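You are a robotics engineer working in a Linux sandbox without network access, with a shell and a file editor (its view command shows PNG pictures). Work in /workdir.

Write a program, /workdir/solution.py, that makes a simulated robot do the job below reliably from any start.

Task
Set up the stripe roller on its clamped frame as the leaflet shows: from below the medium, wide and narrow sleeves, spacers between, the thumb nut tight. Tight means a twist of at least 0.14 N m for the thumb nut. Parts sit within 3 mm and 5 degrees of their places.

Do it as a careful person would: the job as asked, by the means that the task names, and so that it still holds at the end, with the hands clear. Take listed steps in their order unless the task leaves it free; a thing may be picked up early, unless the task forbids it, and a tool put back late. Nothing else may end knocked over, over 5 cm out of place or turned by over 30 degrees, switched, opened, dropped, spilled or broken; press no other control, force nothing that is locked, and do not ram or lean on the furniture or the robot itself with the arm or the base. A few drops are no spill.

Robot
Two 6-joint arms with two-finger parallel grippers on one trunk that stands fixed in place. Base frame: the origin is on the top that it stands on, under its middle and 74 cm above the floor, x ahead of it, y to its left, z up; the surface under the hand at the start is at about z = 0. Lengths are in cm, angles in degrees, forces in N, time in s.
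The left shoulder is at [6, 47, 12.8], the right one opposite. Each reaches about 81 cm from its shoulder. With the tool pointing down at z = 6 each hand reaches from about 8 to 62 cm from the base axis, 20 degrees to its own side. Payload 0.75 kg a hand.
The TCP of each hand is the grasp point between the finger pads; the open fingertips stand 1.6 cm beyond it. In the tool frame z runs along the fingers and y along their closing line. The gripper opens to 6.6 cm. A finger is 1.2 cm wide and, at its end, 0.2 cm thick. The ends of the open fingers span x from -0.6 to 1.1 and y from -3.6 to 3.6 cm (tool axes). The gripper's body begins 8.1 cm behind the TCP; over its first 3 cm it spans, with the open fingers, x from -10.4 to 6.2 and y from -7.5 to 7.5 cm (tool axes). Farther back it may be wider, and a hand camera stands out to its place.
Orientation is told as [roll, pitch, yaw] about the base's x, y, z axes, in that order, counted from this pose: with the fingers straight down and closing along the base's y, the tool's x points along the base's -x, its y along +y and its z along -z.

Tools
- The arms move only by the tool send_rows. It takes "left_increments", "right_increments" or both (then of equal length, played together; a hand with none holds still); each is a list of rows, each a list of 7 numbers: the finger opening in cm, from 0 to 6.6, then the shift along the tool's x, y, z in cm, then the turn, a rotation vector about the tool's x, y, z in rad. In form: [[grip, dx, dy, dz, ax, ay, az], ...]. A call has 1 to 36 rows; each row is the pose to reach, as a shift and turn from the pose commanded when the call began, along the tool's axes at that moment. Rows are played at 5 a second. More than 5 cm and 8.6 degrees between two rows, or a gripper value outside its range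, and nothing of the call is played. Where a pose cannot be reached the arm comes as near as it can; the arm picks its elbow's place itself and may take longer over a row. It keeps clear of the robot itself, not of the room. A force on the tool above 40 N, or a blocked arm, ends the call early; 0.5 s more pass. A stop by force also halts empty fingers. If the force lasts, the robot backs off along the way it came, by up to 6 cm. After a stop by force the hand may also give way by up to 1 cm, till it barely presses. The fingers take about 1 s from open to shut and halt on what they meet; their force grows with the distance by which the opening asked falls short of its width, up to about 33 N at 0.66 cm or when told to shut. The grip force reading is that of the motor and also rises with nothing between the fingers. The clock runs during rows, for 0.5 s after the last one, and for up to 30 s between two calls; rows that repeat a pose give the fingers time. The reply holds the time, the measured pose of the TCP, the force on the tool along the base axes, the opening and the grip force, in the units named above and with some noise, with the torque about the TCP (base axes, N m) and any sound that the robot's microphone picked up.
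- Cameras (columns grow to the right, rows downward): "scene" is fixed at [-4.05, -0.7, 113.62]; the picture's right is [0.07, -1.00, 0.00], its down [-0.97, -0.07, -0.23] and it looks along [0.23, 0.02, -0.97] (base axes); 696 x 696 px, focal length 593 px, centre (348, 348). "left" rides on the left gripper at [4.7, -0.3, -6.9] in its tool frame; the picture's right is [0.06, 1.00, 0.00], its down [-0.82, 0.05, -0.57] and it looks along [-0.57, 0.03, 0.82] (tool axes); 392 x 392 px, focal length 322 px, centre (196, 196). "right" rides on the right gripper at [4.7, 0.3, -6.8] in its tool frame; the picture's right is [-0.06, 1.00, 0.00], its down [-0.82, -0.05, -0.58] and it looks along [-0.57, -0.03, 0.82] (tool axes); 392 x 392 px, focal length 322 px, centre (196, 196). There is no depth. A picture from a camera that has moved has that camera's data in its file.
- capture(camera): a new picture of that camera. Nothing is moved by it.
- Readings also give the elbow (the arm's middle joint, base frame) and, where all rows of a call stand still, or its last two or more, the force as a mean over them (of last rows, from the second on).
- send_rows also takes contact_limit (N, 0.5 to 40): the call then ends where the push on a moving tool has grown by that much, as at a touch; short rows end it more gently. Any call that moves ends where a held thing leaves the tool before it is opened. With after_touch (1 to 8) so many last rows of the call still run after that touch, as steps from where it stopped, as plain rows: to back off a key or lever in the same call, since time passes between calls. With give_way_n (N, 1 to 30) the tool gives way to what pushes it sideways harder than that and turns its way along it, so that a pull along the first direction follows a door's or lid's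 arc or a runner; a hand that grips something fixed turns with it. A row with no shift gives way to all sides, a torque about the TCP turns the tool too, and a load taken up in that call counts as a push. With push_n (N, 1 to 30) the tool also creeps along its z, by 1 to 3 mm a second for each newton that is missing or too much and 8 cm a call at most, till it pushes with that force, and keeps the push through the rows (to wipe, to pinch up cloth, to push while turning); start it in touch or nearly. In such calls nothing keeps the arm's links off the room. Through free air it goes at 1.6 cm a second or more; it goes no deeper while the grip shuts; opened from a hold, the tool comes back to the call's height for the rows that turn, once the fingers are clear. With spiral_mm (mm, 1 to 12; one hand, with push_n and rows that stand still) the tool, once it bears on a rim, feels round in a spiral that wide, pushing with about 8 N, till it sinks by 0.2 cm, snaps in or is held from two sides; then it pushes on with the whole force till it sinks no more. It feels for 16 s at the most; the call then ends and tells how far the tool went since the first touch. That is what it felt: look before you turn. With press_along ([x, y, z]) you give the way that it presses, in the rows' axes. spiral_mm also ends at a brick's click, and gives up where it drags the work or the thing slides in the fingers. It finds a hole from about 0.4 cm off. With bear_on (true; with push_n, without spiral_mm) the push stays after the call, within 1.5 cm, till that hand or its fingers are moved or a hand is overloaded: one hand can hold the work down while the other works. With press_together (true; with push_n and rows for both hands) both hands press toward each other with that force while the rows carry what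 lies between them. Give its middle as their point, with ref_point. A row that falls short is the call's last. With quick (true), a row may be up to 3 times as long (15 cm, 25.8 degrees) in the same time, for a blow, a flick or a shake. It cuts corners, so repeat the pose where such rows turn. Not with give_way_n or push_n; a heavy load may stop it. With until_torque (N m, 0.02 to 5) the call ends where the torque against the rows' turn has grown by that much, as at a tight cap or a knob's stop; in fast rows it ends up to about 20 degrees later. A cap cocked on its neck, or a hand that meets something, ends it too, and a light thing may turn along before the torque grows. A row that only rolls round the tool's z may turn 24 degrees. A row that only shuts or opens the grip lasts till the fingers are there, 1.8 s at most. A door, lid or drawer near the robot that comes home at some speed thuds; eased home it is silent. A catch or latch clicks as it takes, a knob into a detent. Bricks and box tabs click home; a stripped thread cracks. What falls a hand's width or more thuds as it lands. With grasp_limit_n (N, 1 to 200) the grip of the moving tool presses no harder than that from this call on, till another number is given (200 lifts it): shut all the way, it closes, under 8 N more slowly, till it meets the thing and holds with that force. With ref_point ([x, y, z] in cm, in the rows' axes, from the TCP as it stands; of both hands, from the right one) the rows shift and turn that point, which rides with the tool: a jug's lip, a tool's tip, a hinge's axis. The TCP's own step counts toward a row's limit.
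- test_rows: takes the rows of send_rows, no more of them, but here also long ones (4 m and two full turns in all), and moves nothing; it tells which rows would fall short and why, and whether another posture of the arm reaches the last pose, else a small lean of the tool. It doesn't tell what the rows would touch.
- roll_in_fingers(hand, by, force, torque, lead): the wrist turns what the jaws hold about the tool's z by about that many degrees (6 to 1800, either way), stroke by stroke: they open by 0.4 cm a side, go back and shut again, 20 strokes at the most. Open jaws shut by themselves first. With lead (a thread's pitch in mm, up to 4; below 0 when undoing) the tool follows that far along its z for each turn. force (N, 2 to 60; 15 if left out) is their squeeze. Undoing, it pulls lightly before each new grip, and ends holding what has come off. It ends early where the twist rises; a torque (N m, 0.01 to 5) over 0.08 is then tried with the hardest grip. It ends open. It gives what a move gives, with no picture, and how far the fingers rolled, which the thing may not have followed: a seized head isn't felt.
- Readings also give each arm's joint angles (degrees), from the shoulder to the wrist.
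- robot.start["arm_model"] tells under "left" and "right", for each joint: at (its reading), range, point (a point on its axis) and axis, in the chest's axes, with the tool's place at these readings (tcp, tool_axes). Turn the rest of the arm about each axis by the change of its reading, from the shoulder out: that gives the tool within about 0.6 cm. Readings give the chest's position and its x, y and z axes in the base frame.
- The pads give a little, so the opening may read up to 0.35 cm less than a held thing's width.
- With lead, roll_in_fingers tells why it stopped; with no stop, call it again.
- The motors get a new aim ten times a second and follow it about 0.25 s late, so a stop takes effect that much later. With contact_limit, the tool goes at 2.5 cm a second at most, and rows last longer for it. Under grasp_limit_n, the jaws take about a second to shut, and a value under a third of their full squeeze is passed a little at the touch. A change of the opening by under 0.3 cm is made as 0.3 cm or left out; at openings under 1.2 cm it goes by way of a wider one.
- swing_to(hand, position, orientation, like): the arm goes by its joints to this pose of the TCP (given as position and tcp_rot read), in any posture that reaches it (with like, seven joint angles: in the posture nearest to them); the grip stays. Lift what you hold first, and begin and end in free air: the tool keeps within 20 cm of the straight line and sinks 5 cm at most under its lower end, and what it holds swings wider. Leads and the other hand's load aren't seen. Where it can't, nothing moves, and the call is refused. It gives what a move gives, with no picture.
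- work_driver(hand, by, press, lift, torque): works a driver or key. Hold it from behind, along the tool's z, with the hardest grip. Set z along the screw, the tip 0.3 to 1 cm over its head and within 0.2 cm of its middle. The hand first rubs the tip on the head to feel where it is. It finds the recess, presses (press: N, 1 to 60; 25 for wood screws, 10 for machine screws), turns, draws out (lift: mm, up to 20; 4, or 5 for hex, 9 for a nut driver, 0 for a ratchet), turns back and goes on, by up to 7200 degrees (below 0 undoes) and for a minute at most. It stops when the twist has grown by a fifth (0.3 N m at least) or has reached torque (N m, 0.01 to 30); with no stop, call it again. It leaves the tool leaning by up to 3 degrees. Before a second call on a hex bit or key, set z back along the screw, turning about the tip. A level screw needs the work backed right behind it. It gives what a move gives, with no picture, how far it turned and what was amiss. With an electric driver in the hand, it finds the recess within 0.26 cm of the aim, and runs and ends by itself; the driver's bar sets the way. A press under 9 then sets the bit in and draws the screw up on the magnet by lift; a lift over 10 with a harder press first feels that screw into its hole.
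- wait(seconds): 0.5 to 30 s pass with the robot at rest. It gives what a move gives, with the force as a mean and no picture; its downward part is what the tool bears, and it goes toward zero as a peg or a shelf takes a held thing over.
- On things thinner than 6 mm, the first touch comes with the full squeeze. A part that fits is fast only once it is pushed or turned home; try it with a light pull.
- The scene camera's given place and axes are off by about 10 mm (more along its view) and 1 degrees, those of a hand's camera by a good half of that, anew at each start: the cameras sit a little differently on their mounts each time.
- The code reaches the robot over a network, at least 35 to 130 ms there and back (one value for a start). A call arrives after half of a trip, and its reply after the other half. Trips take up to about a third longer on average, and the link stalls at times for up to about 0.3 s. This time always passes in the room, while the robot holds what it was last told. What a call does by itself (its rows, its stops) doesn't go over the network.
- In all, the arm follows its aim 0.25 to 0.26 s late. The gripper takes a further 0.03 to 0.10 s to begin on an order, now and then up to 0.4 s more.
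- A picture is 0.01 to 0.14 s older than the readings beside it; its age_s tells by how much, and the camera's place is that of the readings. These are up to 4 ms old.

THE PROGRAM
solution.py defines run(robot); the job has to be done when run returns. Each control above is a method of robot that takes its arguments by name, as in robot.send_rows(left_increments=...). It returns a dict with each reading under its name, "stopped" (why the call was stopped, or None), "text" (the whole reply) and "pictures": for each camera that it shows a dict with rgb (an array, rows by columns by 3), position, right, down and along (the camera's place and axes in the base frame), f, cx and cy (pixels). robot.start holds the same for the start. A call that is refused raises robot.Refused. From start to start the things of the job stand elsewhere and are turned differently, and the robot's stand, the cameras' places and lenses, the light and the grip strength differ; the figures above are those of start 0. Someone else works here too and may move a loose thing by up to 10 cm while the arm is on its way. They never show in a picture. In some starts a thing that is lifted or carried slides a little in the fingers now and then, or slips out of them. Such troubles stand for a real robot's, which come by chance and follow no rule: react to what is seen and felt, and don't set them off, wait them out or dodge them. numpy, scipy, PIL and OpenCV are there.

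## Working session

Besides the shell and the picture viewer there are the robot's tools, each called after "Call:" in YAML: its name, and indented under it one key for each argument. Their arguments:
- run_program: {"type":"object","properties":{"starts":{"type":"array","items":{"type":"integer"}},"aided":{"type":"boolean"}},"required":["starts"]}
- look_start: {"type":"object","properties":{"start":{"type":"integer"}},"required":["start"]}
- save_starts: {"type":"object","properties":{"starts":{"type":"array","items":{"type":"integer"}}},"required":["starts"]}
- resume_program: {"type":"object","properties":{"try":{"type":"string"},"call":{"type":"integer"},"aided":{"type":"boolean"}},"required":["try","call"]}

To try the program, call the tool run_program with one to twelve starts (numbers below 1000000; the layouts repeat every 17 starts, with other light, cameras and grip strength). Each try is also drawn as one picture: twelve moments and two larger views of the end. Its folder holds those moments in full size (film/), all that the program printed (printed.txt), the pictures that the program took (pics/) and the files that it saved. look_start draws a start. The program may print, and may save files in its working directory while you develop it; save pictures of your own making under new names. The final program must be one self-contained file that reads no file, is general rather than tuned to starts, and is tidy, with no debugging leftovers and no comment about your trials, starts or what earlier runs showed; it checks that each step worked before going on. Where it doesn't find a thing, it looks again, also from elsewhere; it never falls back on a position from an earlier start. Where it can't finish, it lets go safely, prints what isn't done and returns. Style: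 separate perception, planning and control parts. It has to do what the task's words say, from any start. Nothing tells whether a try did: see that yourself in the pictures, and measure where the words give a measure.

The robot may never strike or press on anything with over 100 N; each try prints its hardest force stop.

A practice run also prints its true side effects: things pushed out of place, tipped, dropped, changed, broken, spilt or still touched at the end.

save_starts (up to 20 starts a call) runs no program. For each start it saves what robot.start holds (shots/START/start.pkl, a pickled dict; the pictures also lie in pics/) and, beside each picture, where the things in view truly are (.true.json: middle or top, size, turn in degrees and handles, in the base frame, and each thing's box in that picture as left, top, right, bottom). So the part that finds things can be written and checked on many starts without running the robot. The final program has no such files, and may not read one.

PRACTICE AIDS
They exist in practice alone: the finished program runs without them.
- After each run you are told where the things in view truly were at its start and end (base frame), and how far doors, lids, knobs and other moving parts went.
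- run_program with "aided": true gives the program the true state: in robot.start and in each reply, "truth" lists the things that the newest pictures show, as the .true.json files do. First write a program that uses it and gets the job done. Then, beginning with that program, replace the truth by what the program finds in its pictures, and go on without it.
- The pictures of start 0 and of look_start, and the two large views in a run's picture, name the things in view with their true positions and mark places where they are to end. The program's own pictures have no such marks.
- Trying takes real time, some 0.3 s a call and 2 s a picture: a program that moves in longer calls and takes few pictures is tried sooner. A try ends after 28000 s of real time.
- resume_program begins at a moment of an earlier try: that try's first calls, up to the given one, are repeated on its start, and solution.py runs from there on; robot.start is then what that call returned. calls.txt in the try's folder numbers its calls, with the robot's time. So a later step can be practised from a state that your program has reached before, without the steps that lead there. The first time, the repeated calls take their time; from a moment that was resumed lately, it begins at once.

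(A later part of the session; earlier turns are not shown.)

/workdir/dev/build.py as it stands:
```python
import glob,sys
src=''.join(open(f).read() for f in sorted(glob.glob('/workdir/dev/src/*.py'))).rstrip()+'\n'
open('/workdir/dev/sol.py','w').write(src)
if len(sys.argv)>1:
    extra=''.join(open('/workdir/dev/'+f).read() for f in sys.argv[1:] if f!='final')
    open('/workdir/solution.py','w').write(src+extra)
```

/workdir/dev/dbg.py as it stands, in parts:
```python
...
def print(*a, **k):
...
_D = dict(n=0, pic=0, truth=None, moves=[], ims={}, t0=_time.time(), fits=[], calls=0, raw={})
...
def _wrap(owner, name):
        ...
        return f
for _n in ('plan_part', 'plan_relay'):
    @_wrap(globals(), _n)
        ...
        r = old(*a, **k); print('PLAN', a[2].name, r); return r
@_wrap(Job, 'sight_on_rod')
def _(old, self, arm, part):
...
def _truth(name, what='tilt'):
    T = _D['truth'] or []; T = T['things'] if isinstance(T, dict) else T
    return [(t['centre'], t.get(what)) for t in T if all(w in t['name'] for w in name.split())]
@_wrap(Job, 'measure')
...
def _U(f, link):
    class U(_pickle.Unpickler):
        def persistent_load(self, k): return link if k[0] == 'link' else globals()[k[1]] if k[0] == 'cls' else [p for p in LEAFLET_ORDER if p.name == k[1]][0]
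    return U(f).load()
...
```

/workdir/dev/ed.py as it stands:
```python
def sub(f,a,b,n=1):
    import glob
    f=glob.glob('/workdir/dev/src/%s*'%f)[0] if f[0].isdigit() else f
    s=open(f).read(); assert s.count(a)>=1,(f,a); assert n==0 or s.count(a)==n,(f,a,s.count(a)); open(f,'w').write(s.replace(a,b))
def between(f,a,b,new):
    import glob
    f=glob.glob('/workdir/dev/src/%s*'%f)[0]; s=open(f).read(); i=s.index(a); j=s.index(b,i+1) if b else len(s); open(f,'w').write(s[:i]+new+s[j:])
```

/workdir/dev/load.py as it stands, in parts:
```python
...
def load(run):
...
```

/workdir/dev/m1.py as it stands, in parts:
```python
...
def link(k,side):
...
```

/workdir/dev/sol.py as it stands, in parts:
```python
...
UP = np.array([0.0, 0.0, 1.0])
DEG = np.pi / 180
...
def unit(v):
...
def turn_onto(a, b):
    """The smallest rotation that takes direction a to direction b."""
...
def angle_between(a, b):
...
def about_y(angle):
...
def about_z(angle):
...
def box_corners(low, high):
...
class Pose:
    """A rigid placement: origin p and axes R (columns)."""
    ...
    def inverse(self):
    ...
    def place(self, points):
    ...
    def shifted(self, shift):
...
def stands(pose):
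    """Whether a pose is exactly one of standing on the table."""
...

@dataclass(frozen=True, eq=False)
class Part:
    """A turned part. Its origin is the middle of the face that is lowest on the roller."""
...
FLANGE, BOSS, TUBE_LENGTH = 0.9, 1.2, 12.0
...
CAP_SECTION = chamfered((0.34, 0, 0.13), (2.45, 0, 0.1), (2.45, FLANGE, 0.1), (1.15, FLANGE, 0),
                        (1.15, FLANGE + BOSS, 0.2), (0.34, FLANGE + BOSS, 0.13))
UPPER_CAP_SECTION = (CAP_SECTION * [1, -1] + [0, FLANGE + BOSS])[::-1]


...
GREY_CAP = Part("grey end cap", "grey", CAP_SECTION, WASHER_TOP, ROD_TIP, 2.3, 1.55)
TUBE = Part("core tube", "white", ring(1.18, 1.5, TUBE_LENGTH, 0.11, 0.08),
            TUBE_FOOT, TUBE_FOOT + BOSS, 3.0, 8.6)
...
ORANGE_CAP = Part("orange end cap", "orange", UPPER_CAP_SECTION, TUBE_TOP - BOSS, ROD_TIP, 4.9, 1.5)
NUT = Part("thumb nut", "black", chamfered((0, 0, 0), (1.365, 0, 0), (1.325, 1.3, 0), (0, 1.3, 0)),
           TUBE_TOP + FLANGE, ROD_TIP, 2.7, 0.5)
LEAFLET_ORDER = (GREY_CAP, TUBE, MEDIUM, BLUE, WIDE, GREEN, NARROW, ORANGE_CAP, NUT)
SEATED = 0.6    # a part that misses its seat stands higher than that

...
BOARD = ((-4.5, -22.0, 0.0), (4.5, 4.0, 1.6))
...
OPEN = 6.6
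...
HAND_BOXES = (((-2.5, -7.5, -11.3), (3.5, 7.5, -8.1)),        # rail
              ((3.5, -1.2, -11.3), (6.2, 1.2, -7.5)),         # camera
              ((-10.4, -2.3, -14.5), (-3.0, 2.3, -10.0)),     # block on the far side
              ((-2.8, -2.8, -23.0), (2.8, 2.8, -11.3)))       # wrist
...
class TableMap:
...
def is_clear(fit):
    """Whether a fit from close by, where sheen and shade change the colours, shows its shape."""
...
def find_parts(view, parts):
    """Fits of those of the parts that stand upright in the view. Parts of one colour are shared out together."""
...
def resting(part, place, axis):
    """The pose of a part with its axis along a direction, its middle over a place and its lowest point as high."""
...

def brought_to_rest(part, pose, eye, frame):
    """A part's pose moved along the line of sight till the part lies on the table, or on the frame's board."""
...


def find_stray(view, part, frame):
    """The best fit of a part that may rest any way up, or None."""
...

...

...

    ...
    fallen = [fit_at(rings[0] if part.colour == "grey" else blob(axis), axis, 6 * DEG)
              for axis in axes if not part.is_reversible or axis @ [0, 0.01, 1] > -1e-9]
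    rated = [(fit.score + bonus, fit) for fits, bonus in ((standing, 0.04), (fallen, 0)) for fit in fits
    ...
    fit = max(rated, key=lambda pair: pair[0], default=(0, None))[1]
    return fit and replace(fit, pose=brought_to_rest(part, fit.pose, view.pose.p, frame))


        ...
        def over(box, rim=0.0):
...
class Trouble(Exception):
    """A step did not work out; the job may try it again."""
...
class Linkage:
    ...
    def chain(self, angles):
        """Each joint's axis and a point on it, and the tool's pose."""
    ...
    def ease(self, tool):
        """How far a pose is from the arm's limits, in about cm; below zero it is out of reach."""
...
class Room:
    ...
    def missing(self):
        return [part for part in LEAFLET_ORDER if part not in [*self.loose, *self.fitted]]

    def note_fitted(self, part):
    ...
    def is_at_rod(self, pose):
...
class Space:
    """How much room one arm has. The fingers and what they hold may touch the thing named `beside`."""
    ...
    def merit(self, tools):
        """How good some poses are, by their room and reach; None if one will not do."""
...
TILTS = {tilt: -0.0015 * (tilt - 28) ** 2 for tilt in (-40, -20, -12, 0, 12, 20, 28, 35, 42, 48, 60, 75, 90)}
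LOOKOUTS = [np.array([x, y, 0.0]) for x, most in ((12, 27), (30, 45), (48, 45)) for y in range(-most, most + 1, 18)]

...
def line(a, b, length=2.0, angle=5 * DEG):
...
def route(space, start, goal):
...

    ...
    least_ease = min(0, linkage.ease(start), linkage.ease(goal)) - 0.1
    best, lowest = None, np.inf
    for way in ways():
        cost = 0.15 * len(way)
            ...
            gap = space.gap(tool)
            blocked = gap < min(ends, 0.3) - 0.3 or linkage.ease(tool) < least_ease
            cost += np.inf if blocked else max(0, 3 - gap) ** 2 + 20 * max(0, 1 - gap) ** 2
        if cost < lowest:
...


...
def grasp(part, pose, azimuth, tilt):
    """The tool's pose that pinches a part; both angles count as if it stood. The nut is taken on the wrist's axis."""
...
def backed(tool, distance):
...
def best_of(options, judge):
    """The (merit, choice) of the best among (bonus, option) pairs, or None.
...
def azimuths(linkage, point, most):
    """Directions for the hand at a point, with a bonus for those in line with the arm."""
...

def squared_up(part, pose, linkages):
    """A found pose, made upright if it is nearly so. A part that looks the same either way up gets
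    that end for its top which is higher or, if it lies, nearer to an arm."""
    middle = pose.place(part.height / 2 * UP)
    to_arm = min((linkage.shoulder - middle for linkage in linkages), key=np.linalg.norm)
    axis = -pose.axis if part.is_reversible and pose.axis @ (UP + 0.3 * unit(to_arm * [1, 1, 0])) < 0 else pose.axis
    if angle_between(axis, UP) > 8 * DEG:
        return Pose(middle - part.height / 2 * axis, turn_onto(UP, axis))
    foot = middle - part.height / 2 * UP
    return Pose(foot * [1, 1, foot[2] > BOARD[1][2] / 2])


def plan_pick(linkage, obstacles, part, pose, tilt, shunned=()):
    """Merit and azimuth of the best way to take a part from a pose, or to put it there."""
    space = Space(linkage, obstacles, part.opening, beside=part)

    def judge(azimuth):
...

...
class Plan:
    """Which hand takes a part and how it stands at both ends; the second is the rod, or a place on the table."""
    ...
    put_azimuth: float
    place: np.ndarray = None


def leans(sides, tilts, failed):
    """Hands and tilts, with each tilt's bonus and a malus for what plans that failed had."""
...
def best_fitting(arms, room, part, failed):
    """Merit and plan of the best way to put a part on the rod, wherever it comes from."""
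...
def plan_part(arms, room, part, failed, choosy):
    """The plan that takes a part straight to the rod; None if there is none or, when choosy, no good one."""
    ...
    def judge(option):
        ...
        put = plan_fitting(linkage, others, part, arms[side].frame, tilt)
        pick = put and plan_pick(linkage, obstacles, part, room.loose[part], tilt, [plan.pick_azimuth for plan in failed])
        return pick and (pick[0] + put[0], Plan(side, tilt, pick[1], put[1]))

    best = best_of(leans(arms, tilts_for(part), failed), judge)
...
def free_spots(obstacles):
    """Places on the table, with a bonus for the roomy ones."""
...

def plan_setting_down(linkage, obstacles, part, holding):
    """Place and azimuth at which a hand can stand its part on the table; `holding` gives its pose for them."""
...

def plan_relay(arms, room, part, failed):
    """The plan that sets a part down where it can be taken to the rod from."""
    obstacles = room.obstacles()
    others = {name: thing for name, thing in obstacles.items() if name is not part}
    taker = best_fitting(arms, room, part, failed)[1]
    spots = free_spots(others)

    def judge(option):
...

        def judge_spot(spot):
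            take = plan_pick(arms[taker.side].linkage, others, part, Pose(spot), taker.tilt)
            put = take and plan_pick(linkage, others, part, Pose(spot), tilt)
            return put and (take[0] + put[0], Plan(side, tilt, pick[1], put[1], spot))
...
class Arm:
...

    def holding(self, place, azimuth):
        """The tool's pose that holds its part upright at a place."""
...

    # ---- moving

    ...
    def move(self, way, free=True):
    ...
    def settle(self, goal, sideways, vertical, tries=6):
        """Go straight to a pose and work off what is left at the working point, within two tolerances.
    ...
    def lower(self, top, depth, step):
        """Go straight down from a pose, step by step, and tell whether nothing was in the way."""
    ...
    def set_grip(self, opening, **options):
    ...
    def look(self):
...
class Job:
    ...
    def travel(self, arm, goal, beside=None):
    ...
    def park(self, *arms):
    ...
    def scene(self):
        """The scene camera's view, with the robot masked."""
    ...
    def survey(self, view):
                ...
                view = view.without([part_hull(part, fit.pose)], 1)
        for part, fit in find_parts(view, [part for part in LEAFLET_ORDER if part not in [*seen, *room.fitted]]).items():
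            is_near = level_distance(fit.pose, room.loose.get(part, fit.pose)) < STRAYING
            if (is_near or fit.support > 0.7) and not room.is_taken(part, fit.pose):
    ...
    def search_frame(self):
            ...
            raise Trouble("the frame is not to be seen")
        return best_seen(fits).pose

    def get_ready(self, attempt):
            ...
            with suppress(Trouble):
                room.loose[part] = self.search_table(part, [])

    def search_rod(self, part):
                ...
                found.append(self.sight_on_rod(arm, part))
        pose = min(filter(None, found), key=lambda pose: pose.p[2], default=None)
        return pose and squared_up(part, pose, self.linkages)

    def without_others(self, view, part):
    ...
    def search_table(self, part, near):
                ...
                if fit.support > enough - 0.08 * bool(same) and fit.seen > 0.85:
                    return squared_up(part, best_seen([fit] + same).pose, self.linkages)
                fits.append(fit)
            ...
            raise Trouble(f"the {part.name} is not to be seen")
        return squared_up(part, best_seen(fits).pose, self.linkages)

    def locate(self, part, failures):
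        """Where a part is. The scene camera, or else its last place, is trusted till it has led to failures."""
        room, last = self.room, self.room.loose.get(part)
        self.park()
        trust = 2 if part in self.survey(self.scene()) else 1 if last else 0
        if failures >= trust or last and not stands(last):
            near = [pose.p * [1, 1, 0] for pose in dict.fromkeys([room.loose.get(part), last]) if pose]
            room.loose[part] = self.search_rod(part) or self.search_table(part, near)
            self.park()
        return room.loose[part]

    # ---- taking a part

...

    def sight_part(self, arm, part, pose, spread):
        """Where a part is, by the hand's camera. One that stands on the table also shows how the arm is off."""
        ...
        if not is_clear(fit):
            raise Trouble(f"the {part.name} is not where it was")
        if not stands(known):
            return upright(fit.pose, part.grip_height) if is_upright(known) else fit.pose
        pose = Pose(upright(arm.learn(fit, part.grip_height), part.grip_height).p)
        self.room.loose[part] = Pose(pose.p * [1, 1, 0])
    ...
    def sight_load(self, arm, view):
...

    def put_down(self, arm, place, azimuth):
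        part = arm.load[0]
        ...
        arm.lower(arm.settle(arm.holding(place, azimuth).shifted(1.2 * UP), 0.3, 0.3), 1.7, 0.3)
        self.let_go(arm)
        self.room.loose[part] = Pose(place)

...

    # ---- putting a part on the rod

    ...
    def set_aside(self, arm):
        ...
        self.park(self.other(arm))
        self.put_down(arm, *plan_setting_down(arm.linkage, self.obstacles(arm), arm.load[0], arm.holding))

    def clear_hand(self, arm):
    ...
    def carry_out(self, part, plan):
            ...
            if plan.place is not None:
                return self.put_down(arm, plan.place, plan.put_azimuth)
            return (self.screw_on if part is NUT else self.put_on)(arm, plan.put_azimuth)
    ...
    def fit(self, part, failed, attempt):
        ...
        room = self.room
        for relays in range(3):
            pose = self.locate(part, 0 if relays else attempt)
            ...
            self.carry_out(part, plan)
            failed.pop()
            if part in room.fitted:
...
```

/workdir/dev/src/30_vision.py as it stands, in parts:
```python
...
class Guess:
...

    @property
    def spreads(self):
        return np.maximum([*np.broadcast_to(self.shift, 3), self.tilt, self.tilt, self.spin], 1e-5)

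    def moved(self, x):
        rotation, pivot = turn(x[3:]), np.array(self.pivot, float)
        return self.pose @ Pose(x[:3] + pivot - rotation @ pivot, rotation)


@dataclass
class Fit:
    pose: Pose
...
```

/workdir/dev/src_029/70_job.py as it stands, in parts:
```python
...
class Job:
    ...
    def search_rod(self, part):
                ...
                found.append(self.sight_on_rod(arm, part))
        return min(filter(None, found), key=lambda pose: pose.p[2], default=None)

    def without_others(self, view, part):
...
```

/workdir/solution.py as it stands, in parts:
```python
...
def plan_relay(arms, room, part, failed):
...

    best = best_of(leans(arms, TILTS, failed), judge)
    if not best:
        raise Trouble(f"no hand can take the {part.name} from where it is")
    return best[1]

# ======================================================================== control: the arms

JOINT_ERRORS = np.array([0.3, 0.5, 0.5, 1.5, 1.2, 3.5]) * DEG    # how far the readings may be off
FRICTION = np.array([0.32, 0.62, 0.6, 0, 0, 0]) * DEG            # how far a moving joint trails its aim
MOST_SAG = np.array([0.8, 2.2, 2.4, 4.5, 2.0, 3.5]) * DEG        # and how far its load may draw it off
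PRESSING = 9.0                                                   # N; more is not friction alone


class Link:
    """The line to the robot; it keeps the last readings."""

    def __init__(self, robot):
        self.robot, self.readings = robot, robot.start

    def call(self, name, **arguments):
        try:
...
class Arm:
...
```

```bash
cd /workdir/dev; cat > e.py <<'EOF'
from ed import *
# things
sub('20','''UPPER_CAP_SECTION = (CAP_SECTION * [1, -1] + [0, FLANGE + BOSS])[::-1]
''','')
sub('20','''@dataclass(frozen=True, eq=False)
class Part:''','''def mirrored(section):
    return (section * [1, -1] + [0, section[:, 1].max()])[::-1]


@dataclass(frozen=True, eq=False)
class Part:''')
between('20','''    @property
    def is_reversible''','''    @property
    def opening''','''    @property
    def waist(self):
        """The height at which it is widest."""
        return self.section[self.section[:, 0] > self.radius - 0.05, 1].mean()

    @property
    def twin(self):
        """What it is when it stands on its head: itself, if it is the same either way up."""
        return TWINS.get(self, self)

''')
sub('20','UPPER_CAP_SECTION','mirrored(CAP_SECTION)')
sub('20','''SEATED = 0.6 ''','''TWINS = {part: replace(part, name="upturned " + part.name, section=mirrored(part.section),
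                       grip_width=width, grip_height=height)
         for part, width, height in ((GREY_CAP, 4.9, 1.5), (ORANGE_CAP, 2.3, 1.55), (NUT, 2.7, 0.8))}
TWINS |= {twin: part for part, twin in TWINS.items()}
SEATED = 0.6 ''')
# survey
sub('40','if not part.is_reversible or axis','if part in TWINS or axis')
sub('40','''def find_stray(view, part, frame):''','''def overturned(view, part, pose, margin):
    """A fit of a part the other way up than a pose has it, if that explains the view better by a margin."""
    waist = part.waist * UP
    same, other = (fit_shape(view, part_shape(part), Guess(way, 0.25, 2 * DEG, pivot=waist), budget=4000)
                   for way in (pose, pose @ Pose(2 * waist, about_y(np.pi))))
    if not same or not is_clear(other):
        return None
    gain = other.length * (other.support - 0.5) - same.length * (same.support - 0.5)
    return other if gain > margin * min(same.length, other.length) else None


def find_stray(view, part, frame):''')
sub('40','''    return fit and replace(fit, pose=brought_to_rest''','''    if fit and part in TWINS:
        fit = overturned(view, part, fit.pose, 0) or fit
    return fit and replace(fit, pose=brought_to_rest''')
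sub('40','''def brought_to_rest(''','''def leaning(part, place, azimuth, lean):
    """The pose of a part that is set down over a place, with its top leaning towards the azimuth."""
    axes = about_z(azimuth) @ about_y(lean)
    return Pose(resting(part, place, axes[:, 2]).p, axes)


def brought_to_rest(''')
# planning
sub('50','''if part not in [*self.loose, *self.fitted]]
''','''if self.as_it_is(part) not in [*self.loose, *self.fitted]]

    def as_it_is(self, part):
        return part.twin if part.twin in self.loose else part

    def note(self, part, pose):
        self.loose.pop(part.twin, None)
        self.loose[part] = pose
''')
between('50','def squared_up(','def plan_pick(','''def squared_up(part, pose, linkages):
    """A found part or its twin, and its pose, made upright if it is nearly so.

    That end counts as the top which is higher or, if the part lies, nearer to an arm.
    """
    middle, axis = pose.place(part.height / 2 * UP), pose.axis
    to_arm = min((linkage.shoulder - middle for linkage in linkages), key=np.linalg.norm)
    if axis @ (UP + 0.3 * unit(to_arm * [1, 1, 0])) < 0:
        part, axis = part.twin, -axis
    if angle_between(axis, UP) > 8 * DEG:
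        return part, Pose(middle - part.height / 2 * axis, turn_onto(UP, axis))
    foot = middle - part.height / 2 * UP
    return part, Pose(foot * [1, 1, foot[2] > BOARD[1][2] / 2])


''')
sub('50','''    place: np.ndarray = None
''','''    place: np.ndarray = None
    lean: float = 0.0       # of the part, as it is set down there
''')
sub('50','''LOOKOUTS =''','''TIPPING_TILTS = {tilt: 0.01 * abs(tilt) - (tilt < 0) for tilt in (-115, -90, -65, -45, 55, 60, 75, 90, 110, 130)}
LOOKOUTS =''')
between('50','def plan_setting_down(','def plan_relay(','''def plan_setting_down(linkage, obstacles, holding):
    """Merit, and place and azimuth, at which a hand can set its part down; `holding` gives its pose for them."""
    space = Space(linkage, obstacles)

    def judge(option):
        tool = holding(*option)
        return space.merit([tool, tool.shifted(5 * UP), backed(tool, 7)]), option

    return best_of([(roomy + bonus, (spot, azimuth)) for roomy, spot in free_spots(obstacles)
                    for bonus, azimuth in azimuths(linkage, spot, 150)[::3]], judge)


def plan_tipping(arms, room, part, failed):
    """The plan that takes an upturned part and sets it down leaning so far that it falls over; or None."""
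    obstacles = room.obstacles()
    others = {name: thing for name, thing in obstacles.items() if name is not part}

    def judge(option):
        side, tilt = option
        linkage, lean = arms[side].linkage, tilt + (50 if tilt > 0 else -65) * DEG
        pick = plan_pick(linkage, obstacles, part, room.loose[part], tilt, [plan.pick_azimuth for plan in failed])
        put = pick and plan_setting_down(linkage, others, lambda *at: grasp(part, leaning(part, *at, lean), 0, tilt))
        return put and (pick[0] + min(0, put[0] - 2), Plan(side, tilt, pick[1], put[1][1], put[1][0], lean))

    best = best_of(leans(arms, TIPPING_TILTS, failed), judge)
    return best and best[1]


''')
sub('50','''    taker = best_fitting(arms, room, part, failed)[1]
''','''    fitting = part in LEAFLET_ORDER and best_fitting(arms, room, part, failed)[1]
''')
sub('50','''        def judge_spot(spot):
            take = plan_pick(arms[taker.side].linkage, others, part, Pose(spot), taker.tilt)
''','''        taker, taker_tilt = (arms[fitting.side].linkage, fitting.tilt) if fitting else (linkage, 55 * DEG)

        def judge_spot(spot):
            take = plan_pick(taker, others, part, Pose(spot), taker_tilt)
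''')
sub('50','''for plan in failed])

        taker''','''for plan in failed])
        taker''')
sub('50','"""The plan that sets a part down where it can be taken to the rod from."""','"""The plan that stands a part where it can be taken to the rod from or, if it is upturned, be tipped over."""')
sub('50','''            blocked = gap < min(ends, 0.3) - 0.3 or linkage.ease(tool) < least_ease
''','''            blocked = gap < min(ends, 0.3) - 0.3 or linkage.ease(tool) < least_ease or tool.p[2] < least_height
''')
sub('50','''    best, lowest = None, np.inf
''','''    least_height = min(start.p[2], goal.p[2], 6) - 0.5
    best, lowest = None, np.inf
''')
# arm
between('60','    def holding(','    # ---- moving','''    def holding(self, place, azimuth, lean=0.0):
        """The tool's pose that holds its part at a place, upright unless it is to lean."""
        part, grip = self.load
        ahead = unit(np.cross([0, 1, 0], grip.axis))
        square = Pose(grip.p, np.column_stack([ahead, np.cross(grip.axis, ahead), grip.axis]))
        return leaning(part, place, azimuth, lean) @ square.inverse()

''')
# job
sub('70','''        for part, fit in find_parts(view, [part for part in LEAFLET_ORDER if part not in [*seen, *room.fitted]]).items():
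''','''        unseen = [part for part in map(room.as_it_is, LEAFLET_ORDER) if part not in [*seen, *room.fitted]]
        for part, fit in find_parts(view, unseen).items():
''')
sub('70','''room.loose[part] = self.search_table(part, [])''','''room.note(*squared_up(part, self.search_table(part, []), self.linkages))''')
sub('70','''        pose = min(filter(None, found), key=lambda pose: pose.p[2], default=None)
        return pose and squared_up(part, pose, self.linkages)
''','''        return min(filter(None, found), key=lambda pose: pose.p[2], default=None)
''')
sub('70','squared_up(part, best_seen([fit] + same).pose, self.linkages)','best_seen([fit] + same).pose')
sub('70','squared_up(part, best_seen(fits).pose, self.linkages)','best_seen(fits).pose')
between('70','    def locate(','    # ---- taking a part','''    def locate(self, part, failures):
        """Find where a part is. The scene camera, or else its last place, is trusted till it has led to failures."""
        room, last = self.room, self.room.loose.get(part)
        self.park()
        trust = 2 if part in self.survey(self.scene()) else 1 if last else 0
        if failures >= trust or last and not stands(last):
            near = [pose.p * [1, 1, 0] for pose in dict.fromkeys([room.loose.get(part), last]) if pose]
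            pose = part in LEAFLET_ORDER and self.search_rod(part) or self.search_table(part, near)
            room.note(*squared_up(part, pose, self.linkages))
            self.park()

''')
sub('70','''    def sight_part(self''','''    def check_way_up(self, part, view, pose):
        fit = part in TWINS and overturned(view, part, pose, 0.05)
        if fit:
            pose = brought_to_rest(part, fit.pose, view.pose.p, self.room.frame)
            self.room.note(*squared_up(part, pose, self.linkages))
            raise Trouble(f"what was taken for the {part.name} is the {part.twin.name}")

    def sight_part(self''')
sub('70','''            raise Trouble(f"the {part.name} is not where it was")
''','''            raise Trouble(f"the {part.name} is not where it was")
        if spread > 1 and not self.room.is_at_rod(known):
            self.check_way_up(part, view, fit.pose)
''')
between('70','    def put_down(','    # ---- putting a part on the rod','''    def put_down(self, arm, place, azimuth, lean=0.0):
        part = arm.load[0]
        self.travel(arm, arm.holding(place, azimuth, lean).shifted(5 * UP))
        with suppress(Trouble):
            self.sight_load(arm, arm.look())
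        arm.lower(arm.settle(arm.holding(place, azimuth, lean).shifted(1.2 * UP), 0.3, 0.3), 1.7, 0.3)
        self.let_go(arm, OPEN)
        if not lean:
            self.room.loose[part] = Pose(place)

    def let_go(self, arm, opening):
        self.room.loose[arm.load[0]] = arm.held
        arm.set_grip(opening)
        arm.load = None
        arm.move(line(arm.tool, backed(arm.tool, 7), 1.2))

''')
sub('70','''        self.let_go(arm)
''','''        self.let_go(arm, part.release)
''')
sub('70','''        self.put_down(arm, *plan_setting_down(arm.linkage, self.obstacles(arm), arm.load[0], arm.holding))
''','''        best = plan_setting_down(arm.linkage, self.obstacles(arm), arm.holding)
        if not best:
            raise Trouble(f"there is no place to set the {arm.load[0].name} down")
        self.put_down(arm, *best[1])
''')
sub('70','self.put_down(arm, plan.place, plan.put_azimuth)','self.put_down(arm, plan.place, plan.put_azimuth, plan.lean)')
between('70','        for relays in range(3):','            failed.pop()','''        for relays in range(5):
            self.locate(room.as_it_is(part), 0 if relays else attempt)
            thing = room.as_it_is(part)
            pose = room.loose[thing]
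            if thing is not part:
                plan = plan_tipping(self.arms, room, thing, failed) or plan_relay(self.arms, room, thing, failed)
            elif not room.is_at_rod(pose) or part is not NUT and pose.p[2] > part.seat + SEATED:
                plan = (plan_part(self.arms, room, part, failed, choosy=not relays)
                        or plan_relay(self.arms, room, part, failed))
            elif part is NUT:
                plan = best_fitting(self.arms, room, part, failed)[1]
            else:
                return room.note_fitted(part)
            failed.append(plan)
            self.carry_out(thing, plan)
''')
# dbg
sub('dbg.py',"for w in name.split())]","for w in name.split() if w != 'upturned')]")
sub('dbg.py',"('plan_part', 'plan_relay')","('plan_part', 'plan_relay', 'plan_tipping')")
sub('dbg.py',"[p for p in LEAFLET_ORDER if p.name == k[1]][0]","[p for p in [*LEAFLET_ORDER, *TWINS] if p.name == k[1]][0]")
sub('dbg.py',"@_wrap(Job, 'sight_on_rod')","""@_wrap(globals(), 'overturned')
def _(old, view, part, pose, margin):
    r = old(view, part, pose, margin); w = part.waist * UP
    a, b = [fit_shape(view, part_shape(part), Guess(q, 0.25, 2 * DEG, pivot=w), budget=4000) for q in (pose, pose @ Pose(2 * w, about_y(np.pi)))]
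    if a and b: print('   WAYUP[%d]' % _D['calls'], part.name, 'axis z %.2f' % pose.axis[2], 's %.2f %.2f gain %.2f margin %.2f' % (a.support, b.support, (b.length * (b.support - .5) - a.length * (a.support - .5)) / min(a.length, b.length), margin), _truth(part.name))
    return r
@_wrap(Job, 'sight_on_rod')""")
EOF
python3 e.py && python3 build.py && cat load.py && cat r1.py | head -40; ls ../runs/035_start29/state ../runs/026_start8/state
```

```text
import pickle,glob,numpy as np,cv2
import sol as S
def load(run):
    return pickle.load(open(glob.glob('/workdir/runs/%s*/dbg.pkl'%run)[0],'rb'))
def view_of(D,f):
    q=dict(D['raw'][f['key']]); q['rgb']=cv2.imdecode(q['rgb'],1)
    v=S.View(q,S.Pose(*f['cam'])); v.clear=np.unpackbits(f['clear'])[:v.clear.size].reshape(v.clear.shape).astype(np.float32); return v
def shape_of(d):
    s=S.Shape(); s.__dict__.update(d); return s
def screens_of(f): return [(shape_of(s),S.Pose(p,R)) for s,p,R in f['screens']]
def guess_of(f):
    g=f['guess']; return S.Guess(S.Pose(g[0],g[1]),*g[2:])
from load import *
from sol import *
import time,sys
np.set_printoptions(precision=2,suppress=True,linewidth=200)
def truth(T,name):
    T=T['things'] if isinstance(T,dict) else T or []
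    return [(t['centre'],t.get('tilt')) for t in T if all(w in t['name'] for w in name.split())]
for run in sys.argv[1:]:
    D=load(run+'/../'+run)
    for f in D['strays']:
        if f['who']!='find_on_rod': continue
        part=[p for p in LEAFLET_ORDER if p.name==f['part']][0]; v=view_of(D,f); pose=Pose(*f['frame'])
        t=time.time(); fit=find_on_rod(v,part,roller_shape(LEAFLET_ORDER[:LEAFLET_ORDER.index(part)]),pose)
        tr=truth(f['truth'],part.name); on=bool(tr) and tr[0][0][2]>5
        if fit or on:
            loc=fit and pose.inverse()@fit.pose
            flag='' if bool(fit)==on else '<<<<<'
            if flag or tr[0][1]>3 or fit.support<0.72: print(run,f['key'],part.name,fit and ('s%.2f c%.2f'%(fit.support,fit.colour),loc.place(part.height/2*UP),round(angle_between(loc.axis,UP)/DEG)),tr,'%.1fs'%(time.time()-t),flag)
../runs/026_start8/state:
000.pkl
003.pkl
014.pkl
025.pkl
058.pkl
071.pkl
077.pkl
086.pkl
095.pkl
104.pkl
113.pkl

../runs/035_start29/state:
000.pkl
003.pkl
014.pkl
024.pkl
027.pkl
041.pkl
089.pkl
098.pkl
107.pkl
```

```bash
cd /workdir/dev; cat > ls.py <<'EOF'
import pickle, sol
from sol import *
np.set_printoptions(precision=2,suppress=True,linewidth=200)
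class FakeLink: readings=None
def state(path):
    class U(pickle.Unpickler):
        def persistent_load(self,k): return FakeLink() if k[0]=='link' else getattr(sol,k[1]) if k[0]=='cls' else [p for p in [*LEAFLET_ORDER,*TWINS] if p.name==k[1]][0]
    job=object.__new__(Job); job.__dict__.update(U(open('/workdir/runs/'+path,'rb')).load()); job.linkages=[a.linkage for a in job.arms.values()]; return job
EOF
cat > t17.py <<'EOF'
from ls import *
import time
def tr(f,*a):
    t=time.time()
    try: r=f(*a)
    except Trouble as e: r=e
    print('   ',f.__name__,r if not isinstance(r,Plan) else (r.side,round(r.tilt/DEG),round(r.pick_azimuth/DEG),round(r.put_azimuth/DEG),r.place,round(r.lean/DEG)),'%.1fs'%(time.time()-t)); return r
if __name__=='__main__':
    job=state('035_start29/state/107.pkl'); room=job.room; pose=room.loose[GREY_CAP]; print(pose.p,pose.axis)
    room.note(*squared_up(GREY_CAP,pose,job.linkages)); th=room.as_it_is(GREY_CAP); print(th.name,room.loose[th].p,room.loose[th].axis)
    tr(plan_tipping,job.arms,room,th,[]); tr(plan_relay,job.arms,room,th,[])
    job=state('026_start8/state/113.pkl'); room=job.room; pose=room.loose[TUBE]; print(pose.p,pose.axis)
    tr(plan_relay,job.arms,room,TUBE,[])
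    room.loose[TUBE]=pose@Pose(12*UP,about_y(np.pi)); tr(plan_relay,job.arms,room,TUBE,[])
    room.loose[TUBE]=pose; tr(plan_tipping,job.arms,room,TUBE,[])
EOF
python3 t17.py
```

```text
[ 59.62 -23.46   2.24] [ 0.36 -0.51 -0.78]
upturned grey end cap [ 60.37 -24.52   0.59] [-0.36  0.51  0.78]
    plan_tipping None 0.3s
    plan_relay ('right', 20, -18, 78, array([14., -8.,  0.]), 0) 4.0s
[49.61  3.05  1.5 ] [-0.93  0.36  0.04]
    plan_relay no hand can take the core tube from where it is 0.8s
    plan_relay ('right', 90, 49, 17, array([ 14., -12.,   0.]), 0) 1.8s
    plan_tipping None 0.4s
```

```bash
cd /workdir/dev; cat > e.py <<'EOF'
from ed import *
between('50','''    best = best_of(leans(arms, TILTS, failed), judge)''',None,'''    best = best_of(leans(arms, TILTS, failed), judge)
    return best and best[1]


def plan_next(arms, room, part, failed, choosy):
    """The next plan for a part. If none fits one that lies, the room is told to count its other end as the top."""
    for _ in range(2):
        thing = room.as_it_is(part)
        pose = room.loose[thing]
        if thing is NUT and room.is_at_rod(pose):
            return best_fitting(arms, room, part, failed)[1]
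        plan = plan_part(arms, room, part, failed, choosy) if thing is part else plan_tipping(arms, room, thing, failed)
        plan = plan or plan_relay(arms, room, thing, failed)
        if plan:
            return plan
        if pose.axis[2] > 0.5:
            break
        room.note(thing.twin, pose @ Pose(thing.height * UP, about_y(np.pi)))
    raise Trouble(f"no hand can take the {part.name} from where it is")
''')
sub('50','or, if it is upturned, be tipped over."""','or be tipped over; or None."""')
between('70','''            thing = room.as_it_is(part)
''','            failed.pop()','''            pose = room.loose[room.as_it_is(part)]
            if part is not NUT and room.is_at_rod(pose) and pose.p[2] < part.seat + SEATED:
                return room.note_fitted(part)
            failed.append(plan_next(self.arms, room, part, failed, choosy=not relays))
            self.carry_out(room.as_it_is(part), failed[-1])
''')
EOF
python3 e.py
cat > ex4.py <<'EOF'

# dev experiment: turn the nut over and look at it
def _exp(robot):
    job = Job(robot); job.get_ready(0); room = job.room
    def show(what, part): job.park(); job.link.picture('scene'); print('>' + what, part.name, _truth(part.name))
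    def views(p):
        arm = job.arms['left' if p[1] > 0 else 'right']
        for near, tilt in ((34, -0.3), (16, -0.2), (16, 0.4), (16, 0.9)):
            job.travel(arm, plan_watch(arm.linkage, arm.mount, job.obstacles(arm), p, nearest=near, best_tilt=tilt)); arm.look(); print('>VIEW', _D['calls'])
    for part in (NUT, ORANGE_CAP, GREY_CAP):
        try:
            job.locate(part, 0)
            plan = plan_tipping(job.arms, room, part, [])
            if not plan:
                job.carry_out(part, plan_relay(job.arms, room, part, [])); job.locate(part, 0); plan = plan_tipping(job.arms, room, part, [])
            job.carry_out(part, plan); show('TIPPED', part)
            axis = room.loose[part].axis
            job.locate(part, 0); th = room.as_it_is(part); pose = room.loose[th]; print('>FOUND', th.name, pose.p, pose.axis, 'was', axis)
            if part is NUT:
                if (pose.axis @ axis > 0) != (th is part): pose = Pose(pose.p, pose.R)
                own = pose if pose.axis @ axis < 0 else pose @ Pose(part.height * UP, about_y(np.pi))
                room.note(NUT.twin, own); th = NUT.twin; views(own.p)
            if not stands(room.loose[th]) and th is not part:
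                job.carry_out(th, plan_relay(job.arms, room, th, [])); show('ON HEAD', part)
            views(room.loose[th].p)
        except Trouble as e:
            print('>FAIL', part.name, e)
            for a in job.arms.values(): job.clear_hand(a)
def run(robot):
    try: _exp(robot)
    except Exception: print('CRASH', _tb.format_exc())
    finally:
        _pickle.dump(dict(strays=_D.get('strays'), moves=_D['moves'], fits=_D['fits'], raw=_D['raw']), open('dbg.pkl', 'wb')); print('END calls', _D['calls'], 'real %.0f' % (_time.time() - _D['t0']))
EOF
python3 build.py dbg.py ex4.py; python3 -c "import ast;ast.parse(open('/workdir/solution.py').read())"
```

```text
(no output)
```

Call:
run_program:
  starts: [1,2]
  aided: true

```text
start 1: the program ran to its end; ended at 361 s after 165 calls; force stops 1, the hardest at 46 N; side effects: none; picture: runs/036_start1/film.png
truly, at the start (base frame, cm): grey end cap middle [12.7, 7.0, 1.1], turned 139.0 degrees; orange end cap middle [19.2, -8.8, 1.1], turned -143.0 degrees; core tube middle [41.4, -28.4, 6.0], turned -50.0 degrees; medium roller sleeve middle [15.3, 21.2, 1.3], turned -85.0 degrees; blue spacer middle [19.9, -21.7, 1.2], turned -16.0 degrees; wide roller sleeve middle [31.9, 22.2, 2.1], turned 97.0 degrees; green spacer middle [21.4, -37.8, 0.7], turned -17.0 degrees; narrow roller sleeve middle [30.7, 38.2, 0.7], turned -64.0 degrees; thumb nut middle [32.5, 10.8, 0.8], turned -135.0 degrees; red tester pot middle [22.5, 70.0, 1.5], turned -85.0 degrees; leaflet middle [51.8, 19.6, 13.3], turned -82.0 degrees; blue tester pot middle [12.5, 71.0, 1.5], turned -110.0 degrees
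truly, at the end (base frame, cm): 
[43] >TIPPED thumb nut [([10.0, -29.2, 1.4], 90)]
[48] >search_rod thumb nut None truth [([10.0, -29.2, 1.4], 90)]
[51] >search_table thumb nut (array([  9.86, -29.78,   1.01]), array([0.63, 0.39, 0.68])) truth [([10.0, -29.2, 1.4], 90)]
[52] >FOUND thumb nut [  9.86 -29.78   1.01] [0.63 0.39 0.68] was [ 0.19  0.95 -0.26]
[54] >VIEW 54
[54] >FAIL thumb nut there is no place to watch the rod from
[81] >TIPPED orange end cap [([11.3, -15.7, 1.1], 180)]
[86] >search_rod orange end cap None truth [([11.3, -15.7, 1.1], 180)]
[89] >search_table orange end cap (array([ 10.69, -15.25,   2.15]), array([ 0.02,  0.02, -1.  ])) truth [([11.3, -15.7, 1.1], 180)]
[90] >FOUND upturned orange end cap [ 10.71 -15.23   0.  ] [0. 0. 1.] was [ 0.59  0.77 -0.26]
[92] >VIEW 92
[94] >VIEW 94
[96] >VIEW 96
[97] >FAIL orange end cap the right arm was stopped: stopped in row 5 (right hand): the force on the tool passed its limit at 46 N (the readings are from after the stop); the commanded pose is now the measured one
[126] >TIPPED grey end cap [([26.7, 12.6, 1.4], 141)]
[131] >search_rod grey end cap None truth [([26.7, 12.6, 1.4], 141)]
[134] >search_table grey end cap (array([26.87, 12.99,  2.24]), array([-0.31, -0.52, -0.79])) truth [([26.7, 12.6, 1.4], 141)]
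[135] >FOUND upturned grey end cap [26.22 11.89  0.58] [0.31 0.52 0.79] was [-0.5  -0.82 -0.27]
[157] >ON HEAD grey end cap []
[159] >VIEW 159
[161] >VIEW 161
[163] >VIEW 163
[165] >VIEW 165
[165] END calls 165 real 251

start 2: the program ran to its end; ended at 116 s after 55 calls; force stops 0; side effects: none; picture: runs/036_start2/film.png
truly, at the start (base frame, cm): grey end cap middle [31.6, 30.6, 1.1], turned 178.0 degrees; orange end cap middle [47.3, -13.5, 1.1], turned 17.0 degrees; core tube middle [27.0, -32.1, 6.0], turned -84.0 degrees; medium roller sleeve middle [25.2, 20.9, 1.3], turned 91.0 degrees; blue spacer middle [18.1, -12.6, 1.2], turned 151.0 degrees; wide roller sleeve middle [28.5, 11.2, 2.1], turned 171.0 degrees; green spacer middle [39.3, -41.4, 0.7], turned 25.0 degrees; narrow roller sleeve middle [36.3, 42.2, 0.7], turned 55.0 degrees; thumb nut middle [27.5, 1.8, 0.8], turned -63.0 degrees; leaflet middle [52.8, 23.6, 13.3], turned -91.0 degrees
truly, at the end (base frame, cm): grey end cap middle [31.6, 30.6, 1.1], turned 178.0 degrees; orange end cap middle [47.3, -13.5, 1.1], turned 17.0 degrees; core tube middle [27.0, -32.1, 6.0], turned -84.0 degrees; medium roller sleeve middle [25.2, 20.9, 1.3], turned 91.0 degrees; blue spacer middle [18.1, -12.6, 1.2], turned 151.0 degrees; wide roller sleeve middle [28.5, 11.2, 2.1], turned 171.0 degrees; green spacer middle [39.3, -41.4, 0.7], turned 25.0 degrees; narrow roller sleeve middle [36.3, 42.2, 0.7], turned 55.0 degrees; thumb nut middle [9.9, 20.6, 1.4], turned 26.0 degrees; leaflet middle [52.8, 23.6, 13.3], turned -91.0 degrees
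[38] >TIPPED thumb nut [([9.9, 20.6, 1.4], 90)]
[43] >search_rod thumb nut None truth [([9.9, 20.6, 1.4], 90)]
[46] >search_table thumb nut (array([ 9.3 , 19.8 ,  1.36]), array([-0.22,  0.98,  0.01])) truth [([9.9, 20.6, 1.4], 90)]
[47] >FOUND thumb nut [ 9.3  19.8   1.36] [-0.22  0.98  0.01] was [ 0.15 -0.96 -0.26]
[49] >VIEW 49
[51] >VIEW 51
[53] >VIEW 53
[55] >VIEW 55
[55] CRASH e "solution.py", line 2283, in carry_out
    arm = self.arms[plan.side]
                    ^^^^^^^^^
AttributeError: 'NoneType' object has no attribute 'side'

[55] END calls 55 real 104
```

```bash
cd /workdir/dev; python3 rw.py 036.2:46,49,51,53,55 036.1:49,51,54,92,94,96,165; ./lg 036_start1 92 98; grep -h -E "WAYUP|PLAN" ../runs/036*/log.txt | cut -c1-200
```

```text
 mv[93] r n10 travel err [ 0.19 -0.02 0.2 ] [ 0. 0. -1.1] lead [-0.08 -0.14 -0.24] F [0.3 0.7 1. ] w 6.61
>VIEW 94
 mv[95] r n8 travel err [0.16 0.07 0.17] [ 0.3 -0.3 0.2] lead [-0.42 -0.08 0.13] F [ 0.4 1.7 -0.7] w 6.61
>VIEW 96
 [97] send_rows stopped=stopped in row 5 (right hand): the force on the tool passed its limit at 46 N (the readings are from after the stop); the commanded pose is now th
 mv[97] r n5 travel err [ 0.63 -0.52 0.81] [-4.4 2.6 1.4] lead [0. 0. 0.] F [ 0.9 -2.3 3.8] w 6.59
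>FAIL orange end cap the right arm was stopped: stopped in row 5 (right hand): the force on the tool passed its limit at 46 N (the readings are from after the stop); the 
== clear_hand call 97 sim 204 real 130
 grip[98] left 6.6 -> 6.61 0.1
== clear_hand call 98 sim 204 real 130
PLAN thumb nut Plan(side='right', tilt=0.9599310885968813, pick_azimuth=np.float64(0.6181119684587243), put_azimuth=np.float64(1.3631939460648246), place=array([ 10., -28.,   0.]), lean=1.832595714594
   WAYUP[18] thumb nut axis z 1.00 s 0.92 0.80 gain -0.13 margin 0.05 [([32.5, 10.8, 0.8], 0)]
   WAYUP[51] thumb nut axis z 0.68 s 0.90 0.89 gain -0.00 margin 0.00 [([10.0, -29.2, 1.4], 90)]
PLAN orange end cap Plan(side='right', tilt=0.9599310885968813, pick_azimuth=np.float64(0.8963334720724361), put_azimuth=np.float64(0.9188333688578655), place=array([ 10., -16.,   0.]), lean=1.8325957
   WAYUP[60] orange end cap axis z 1.00 s 0.82 0.61 gain -0.20 margin 0.05 [([19.2, -8.8, 1.1], 0)]
   WAYUP[89] orange end cap axis z 1.00 s 0.89 0.90 gain 0.15 margin 0.00 [([11.3, -15.7, 1.1], 180)]
PLAN grey end cap Plan(side='left', tilt=0.9599310885968813, pick_azimuth=np.float64(-1.05152688582959), put_azimuth=np.float64(-2.09897081416426), place=array([26., 12.,  0.]), lean=1.832595714594046
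   WAYUP[104] grey end cap axis z 1.00 s 0.66 0.46 gain -0.21 margin 0.05 [([12.7, 7.0, 1.1], 0)]
   WAYUP[134] grey end cap axis z -0.79 s 0.75 0.49 gain -0.27 margin 0.00 [([26.7, 12.6, 1.4], 141)]
PLAN upturned grey end cap Plan(side='left', tilt=0.3490658503988659, pick_azimuth=np.float64(1.0459803970782016), put_azimuth=np.float64(-1.3685251591864551), place=array([14.,  8.,  0.]), lean=0.0)
   WAYUP[137] upturned grey end cap axis z 0.78 s 0.76 0.52 gain -0.23 margin 0.05 [([26.7, 12.6, 1.4], 141)]
PLAN thumb nut Plan(side='left', tilt=0.9599310885968813, pick_azimuth=np.float64(-0.6046032572264411), put_azimuth=np.float64(-1.4233555747725144), place=array([10., 20.,  0.]), lean=1.83259571459404
   WAYUP[17] thumb nut axis z 1.00 s 0.87 0.74 gain -0.12 margin 0.05 [([27.5, 1.8, 0.8], 0)]
   WAYUP[46] thumb nut axis z 0.01 s 0.96 0.95 gain -0.01 margin 0.00 [([9.9, 20.6, 1.4], 90)]
PLAN upturned thumb nut None
```

View /workdir/dev/s.png

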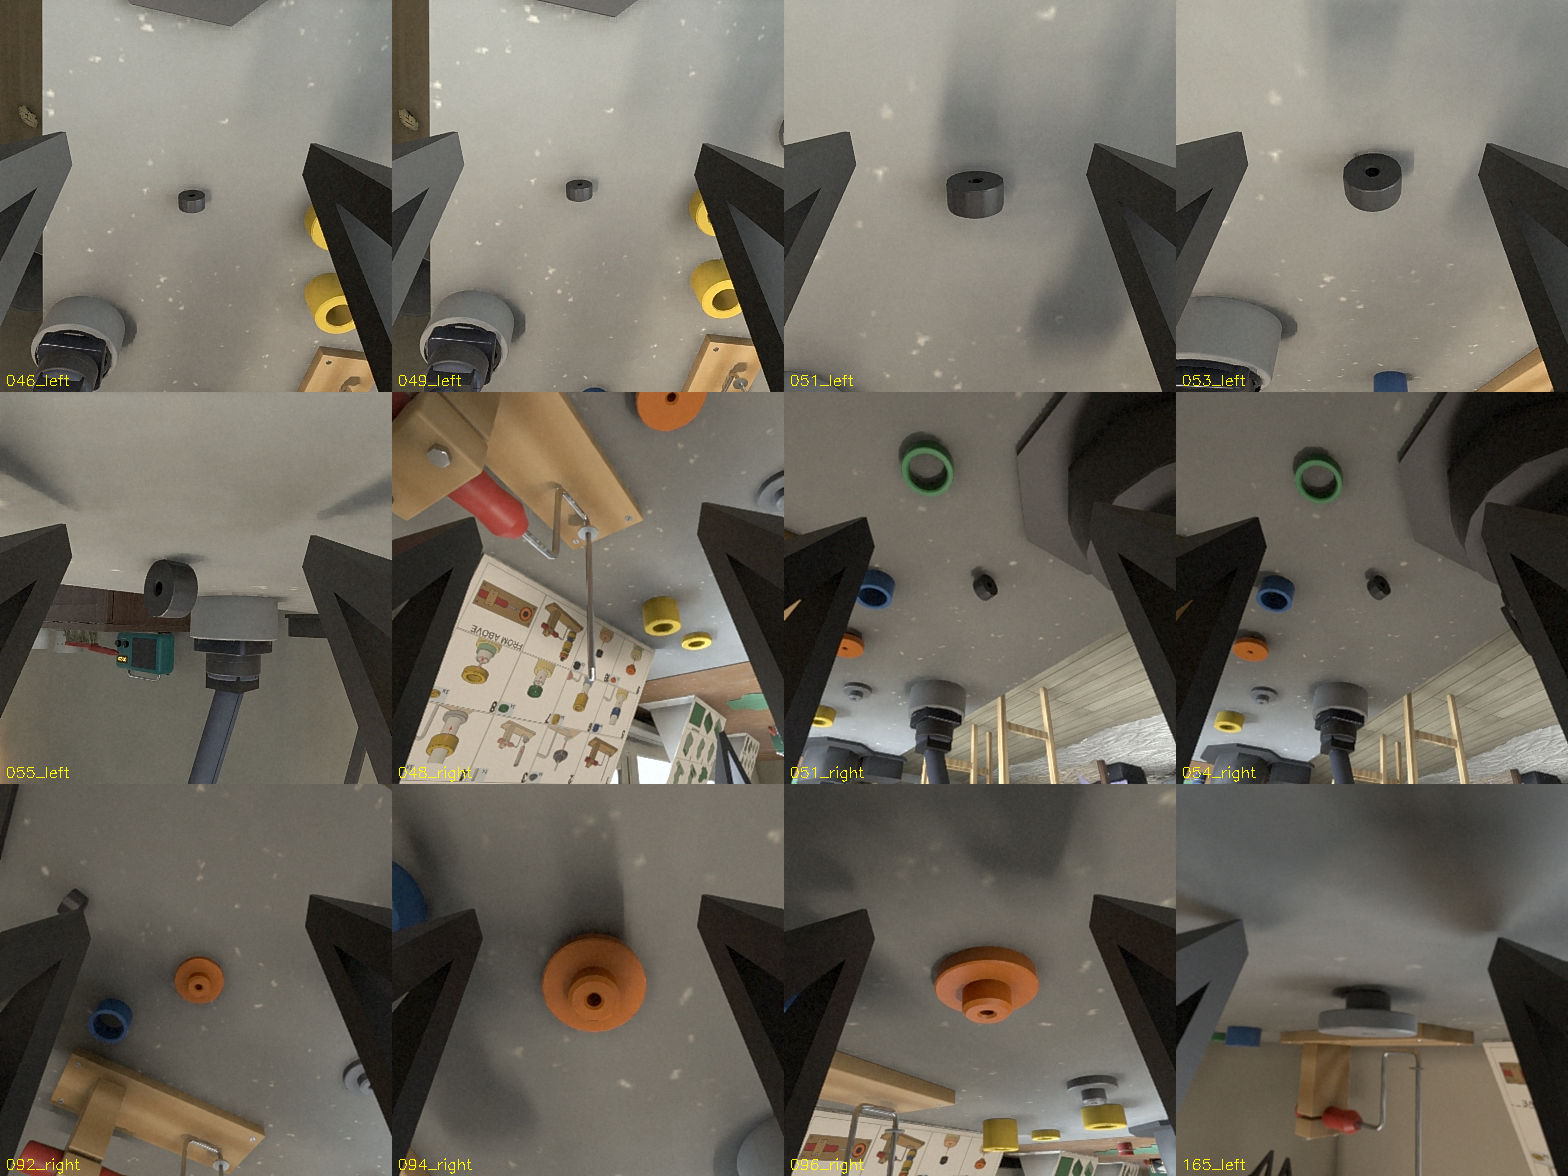

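```bash
cd /workdir/dev; cat > t18.py <<'EOF'
from ls import *
from load import load
import glob
D=load('036_start1'); job=state('036_start1/state/%s'%sorted(p.split('/')[-1] for p in glob.glob('/workdir/runs/036_start1/state/*'))[-4])
for m in D['moves']:
    a=job.arms[m['side']]; L=a.linkage
    if m['stopped'] or L.pose(m['goal']+a.offsets).p[2]<4 and m['n']>1:
        t=L.pose(m['goal']+a.offsets); e=L.chain(m['goal']+a.offsets)[1]
        print(m['call'],m['side'],t.p,t.axis,'low',[round(t.place(box_corners(*b))[:,2].min(),1) for b in HAND_BOXES],'wrist',e[3],'q',m['goal']/DEG,m['stopped'] and 'STOP')
EOF
python3 t18.py; grep -n -A12 "^97" ../runs/036_start1/calls.txt | cut -c1-300 | head -5
```

```text
19 right [27.73  9.58  3.76] [ 0.68  0.47 -0.57] low [np.float64(5.5), np.float64(2.9), np.float64(11.9), np.float64(7.9)] wrist [14.23  0.2  15.11] q [ 80.16  39.9   75.65 -80.42  35.91 104.05] None
21 right [30.04 11.1   1.74] [ 0.68  0.47 -0.56] low [np.float64(3.4), np.float64(0.8), np.float64(9.8), np.float64(5.8)] wrist [16.53  1.63 13.01] q [ 77.83  34.56  69.93 -81.24  33.99 103.52] None
32 right [ 10.08 -26.85   3.43] [-0.18 -0.79 -0.59] low [np.float64(6.2), np.float64(10.7), np.float64(0.9), np.float64(7.8)] wrist [ 13.69 -11.1   15.19] q [ 77.95  55.5  105.53  -2.09  93.41  -0.08] None
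38 right [ 10.07 -26.85   2.02] [-0.18 -0.79 -0.59] low [np.float64(4.7), np.float64(9.3), np.float64(-0.5), np.float64(6.4)] wrist [ 13.72 -11.14  13.82] q [ 77.89  53.48 105.76  -2.02  91.    -0.72] None
63 right [17.14 -9.1   2.64] [ 0.51  0.64 -0.58] low [np.float64(4.4), np.float64(1.9), np.float64(10.8), np.float64(6.8)] wrist [  6.97 -21.88  14.15] q [  87.84   67.19  131.21 -127.42   35.15  153.83] None
95 right [  7.18 -20.85   3.47] [ 0.18  0.33 -0.93] low [np.float64(9.6), np.float64(8.1), np.float64(13.9), np.float64(12.9)] wrist [  3.62 -27.5   21.97] q [ 97.01  92.51 138.37 -29.6   27.87  57.  ] None
97 right [  5.69 -20.82   0.96] [ 0.41  0.53 -0.74] low [np.float64(4.6), np.float64(2.4), np.float64(10.4), np.float64(7.5)] wrist [ -2.52 -31.34  15.84] q [118.61  80.41 145.56 -85.6   37.22 140.77] STOP
108 left [12.09  8.39  2.81] [ 0.41 -0.7  -0.58] low [np.float64(4.5), np.float64(2.1), np.float64(11.0), np.float64(7.0)] wrist [ 3.85 22.4  14.41] q [ -95.     68.15  131.98  126.14   34.88 -148.73] None
140 left [27.13 13.48  3.68] [-0.19 -0.27 -0.94] low [np.float64(10.3), np.float64(11.9), np.float64(9.6), np.float64(13.4)] wrist [30.96 18.88 22.52] q [-48.44  63.75 100.46 -23.38  51.32 -89.16] None
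164 left [ 8.23 14.09  2.13] [ 0.44 -0.5  -0.75] low [np.float64(5.8), np.float64(3.6), np.float64(11.6), np.float64(8.7)] wrist [-0.6  24.01 17.05] q [-106.03   74.94  132.92   80.78   34.42 -123.69] None
97:97 203.5 s send_rows
98-98 204.4 s send_rows
99-99 205.4 s send_rows
100-100 206.8 s send_rows
101-101 215.3 s send_rows
```

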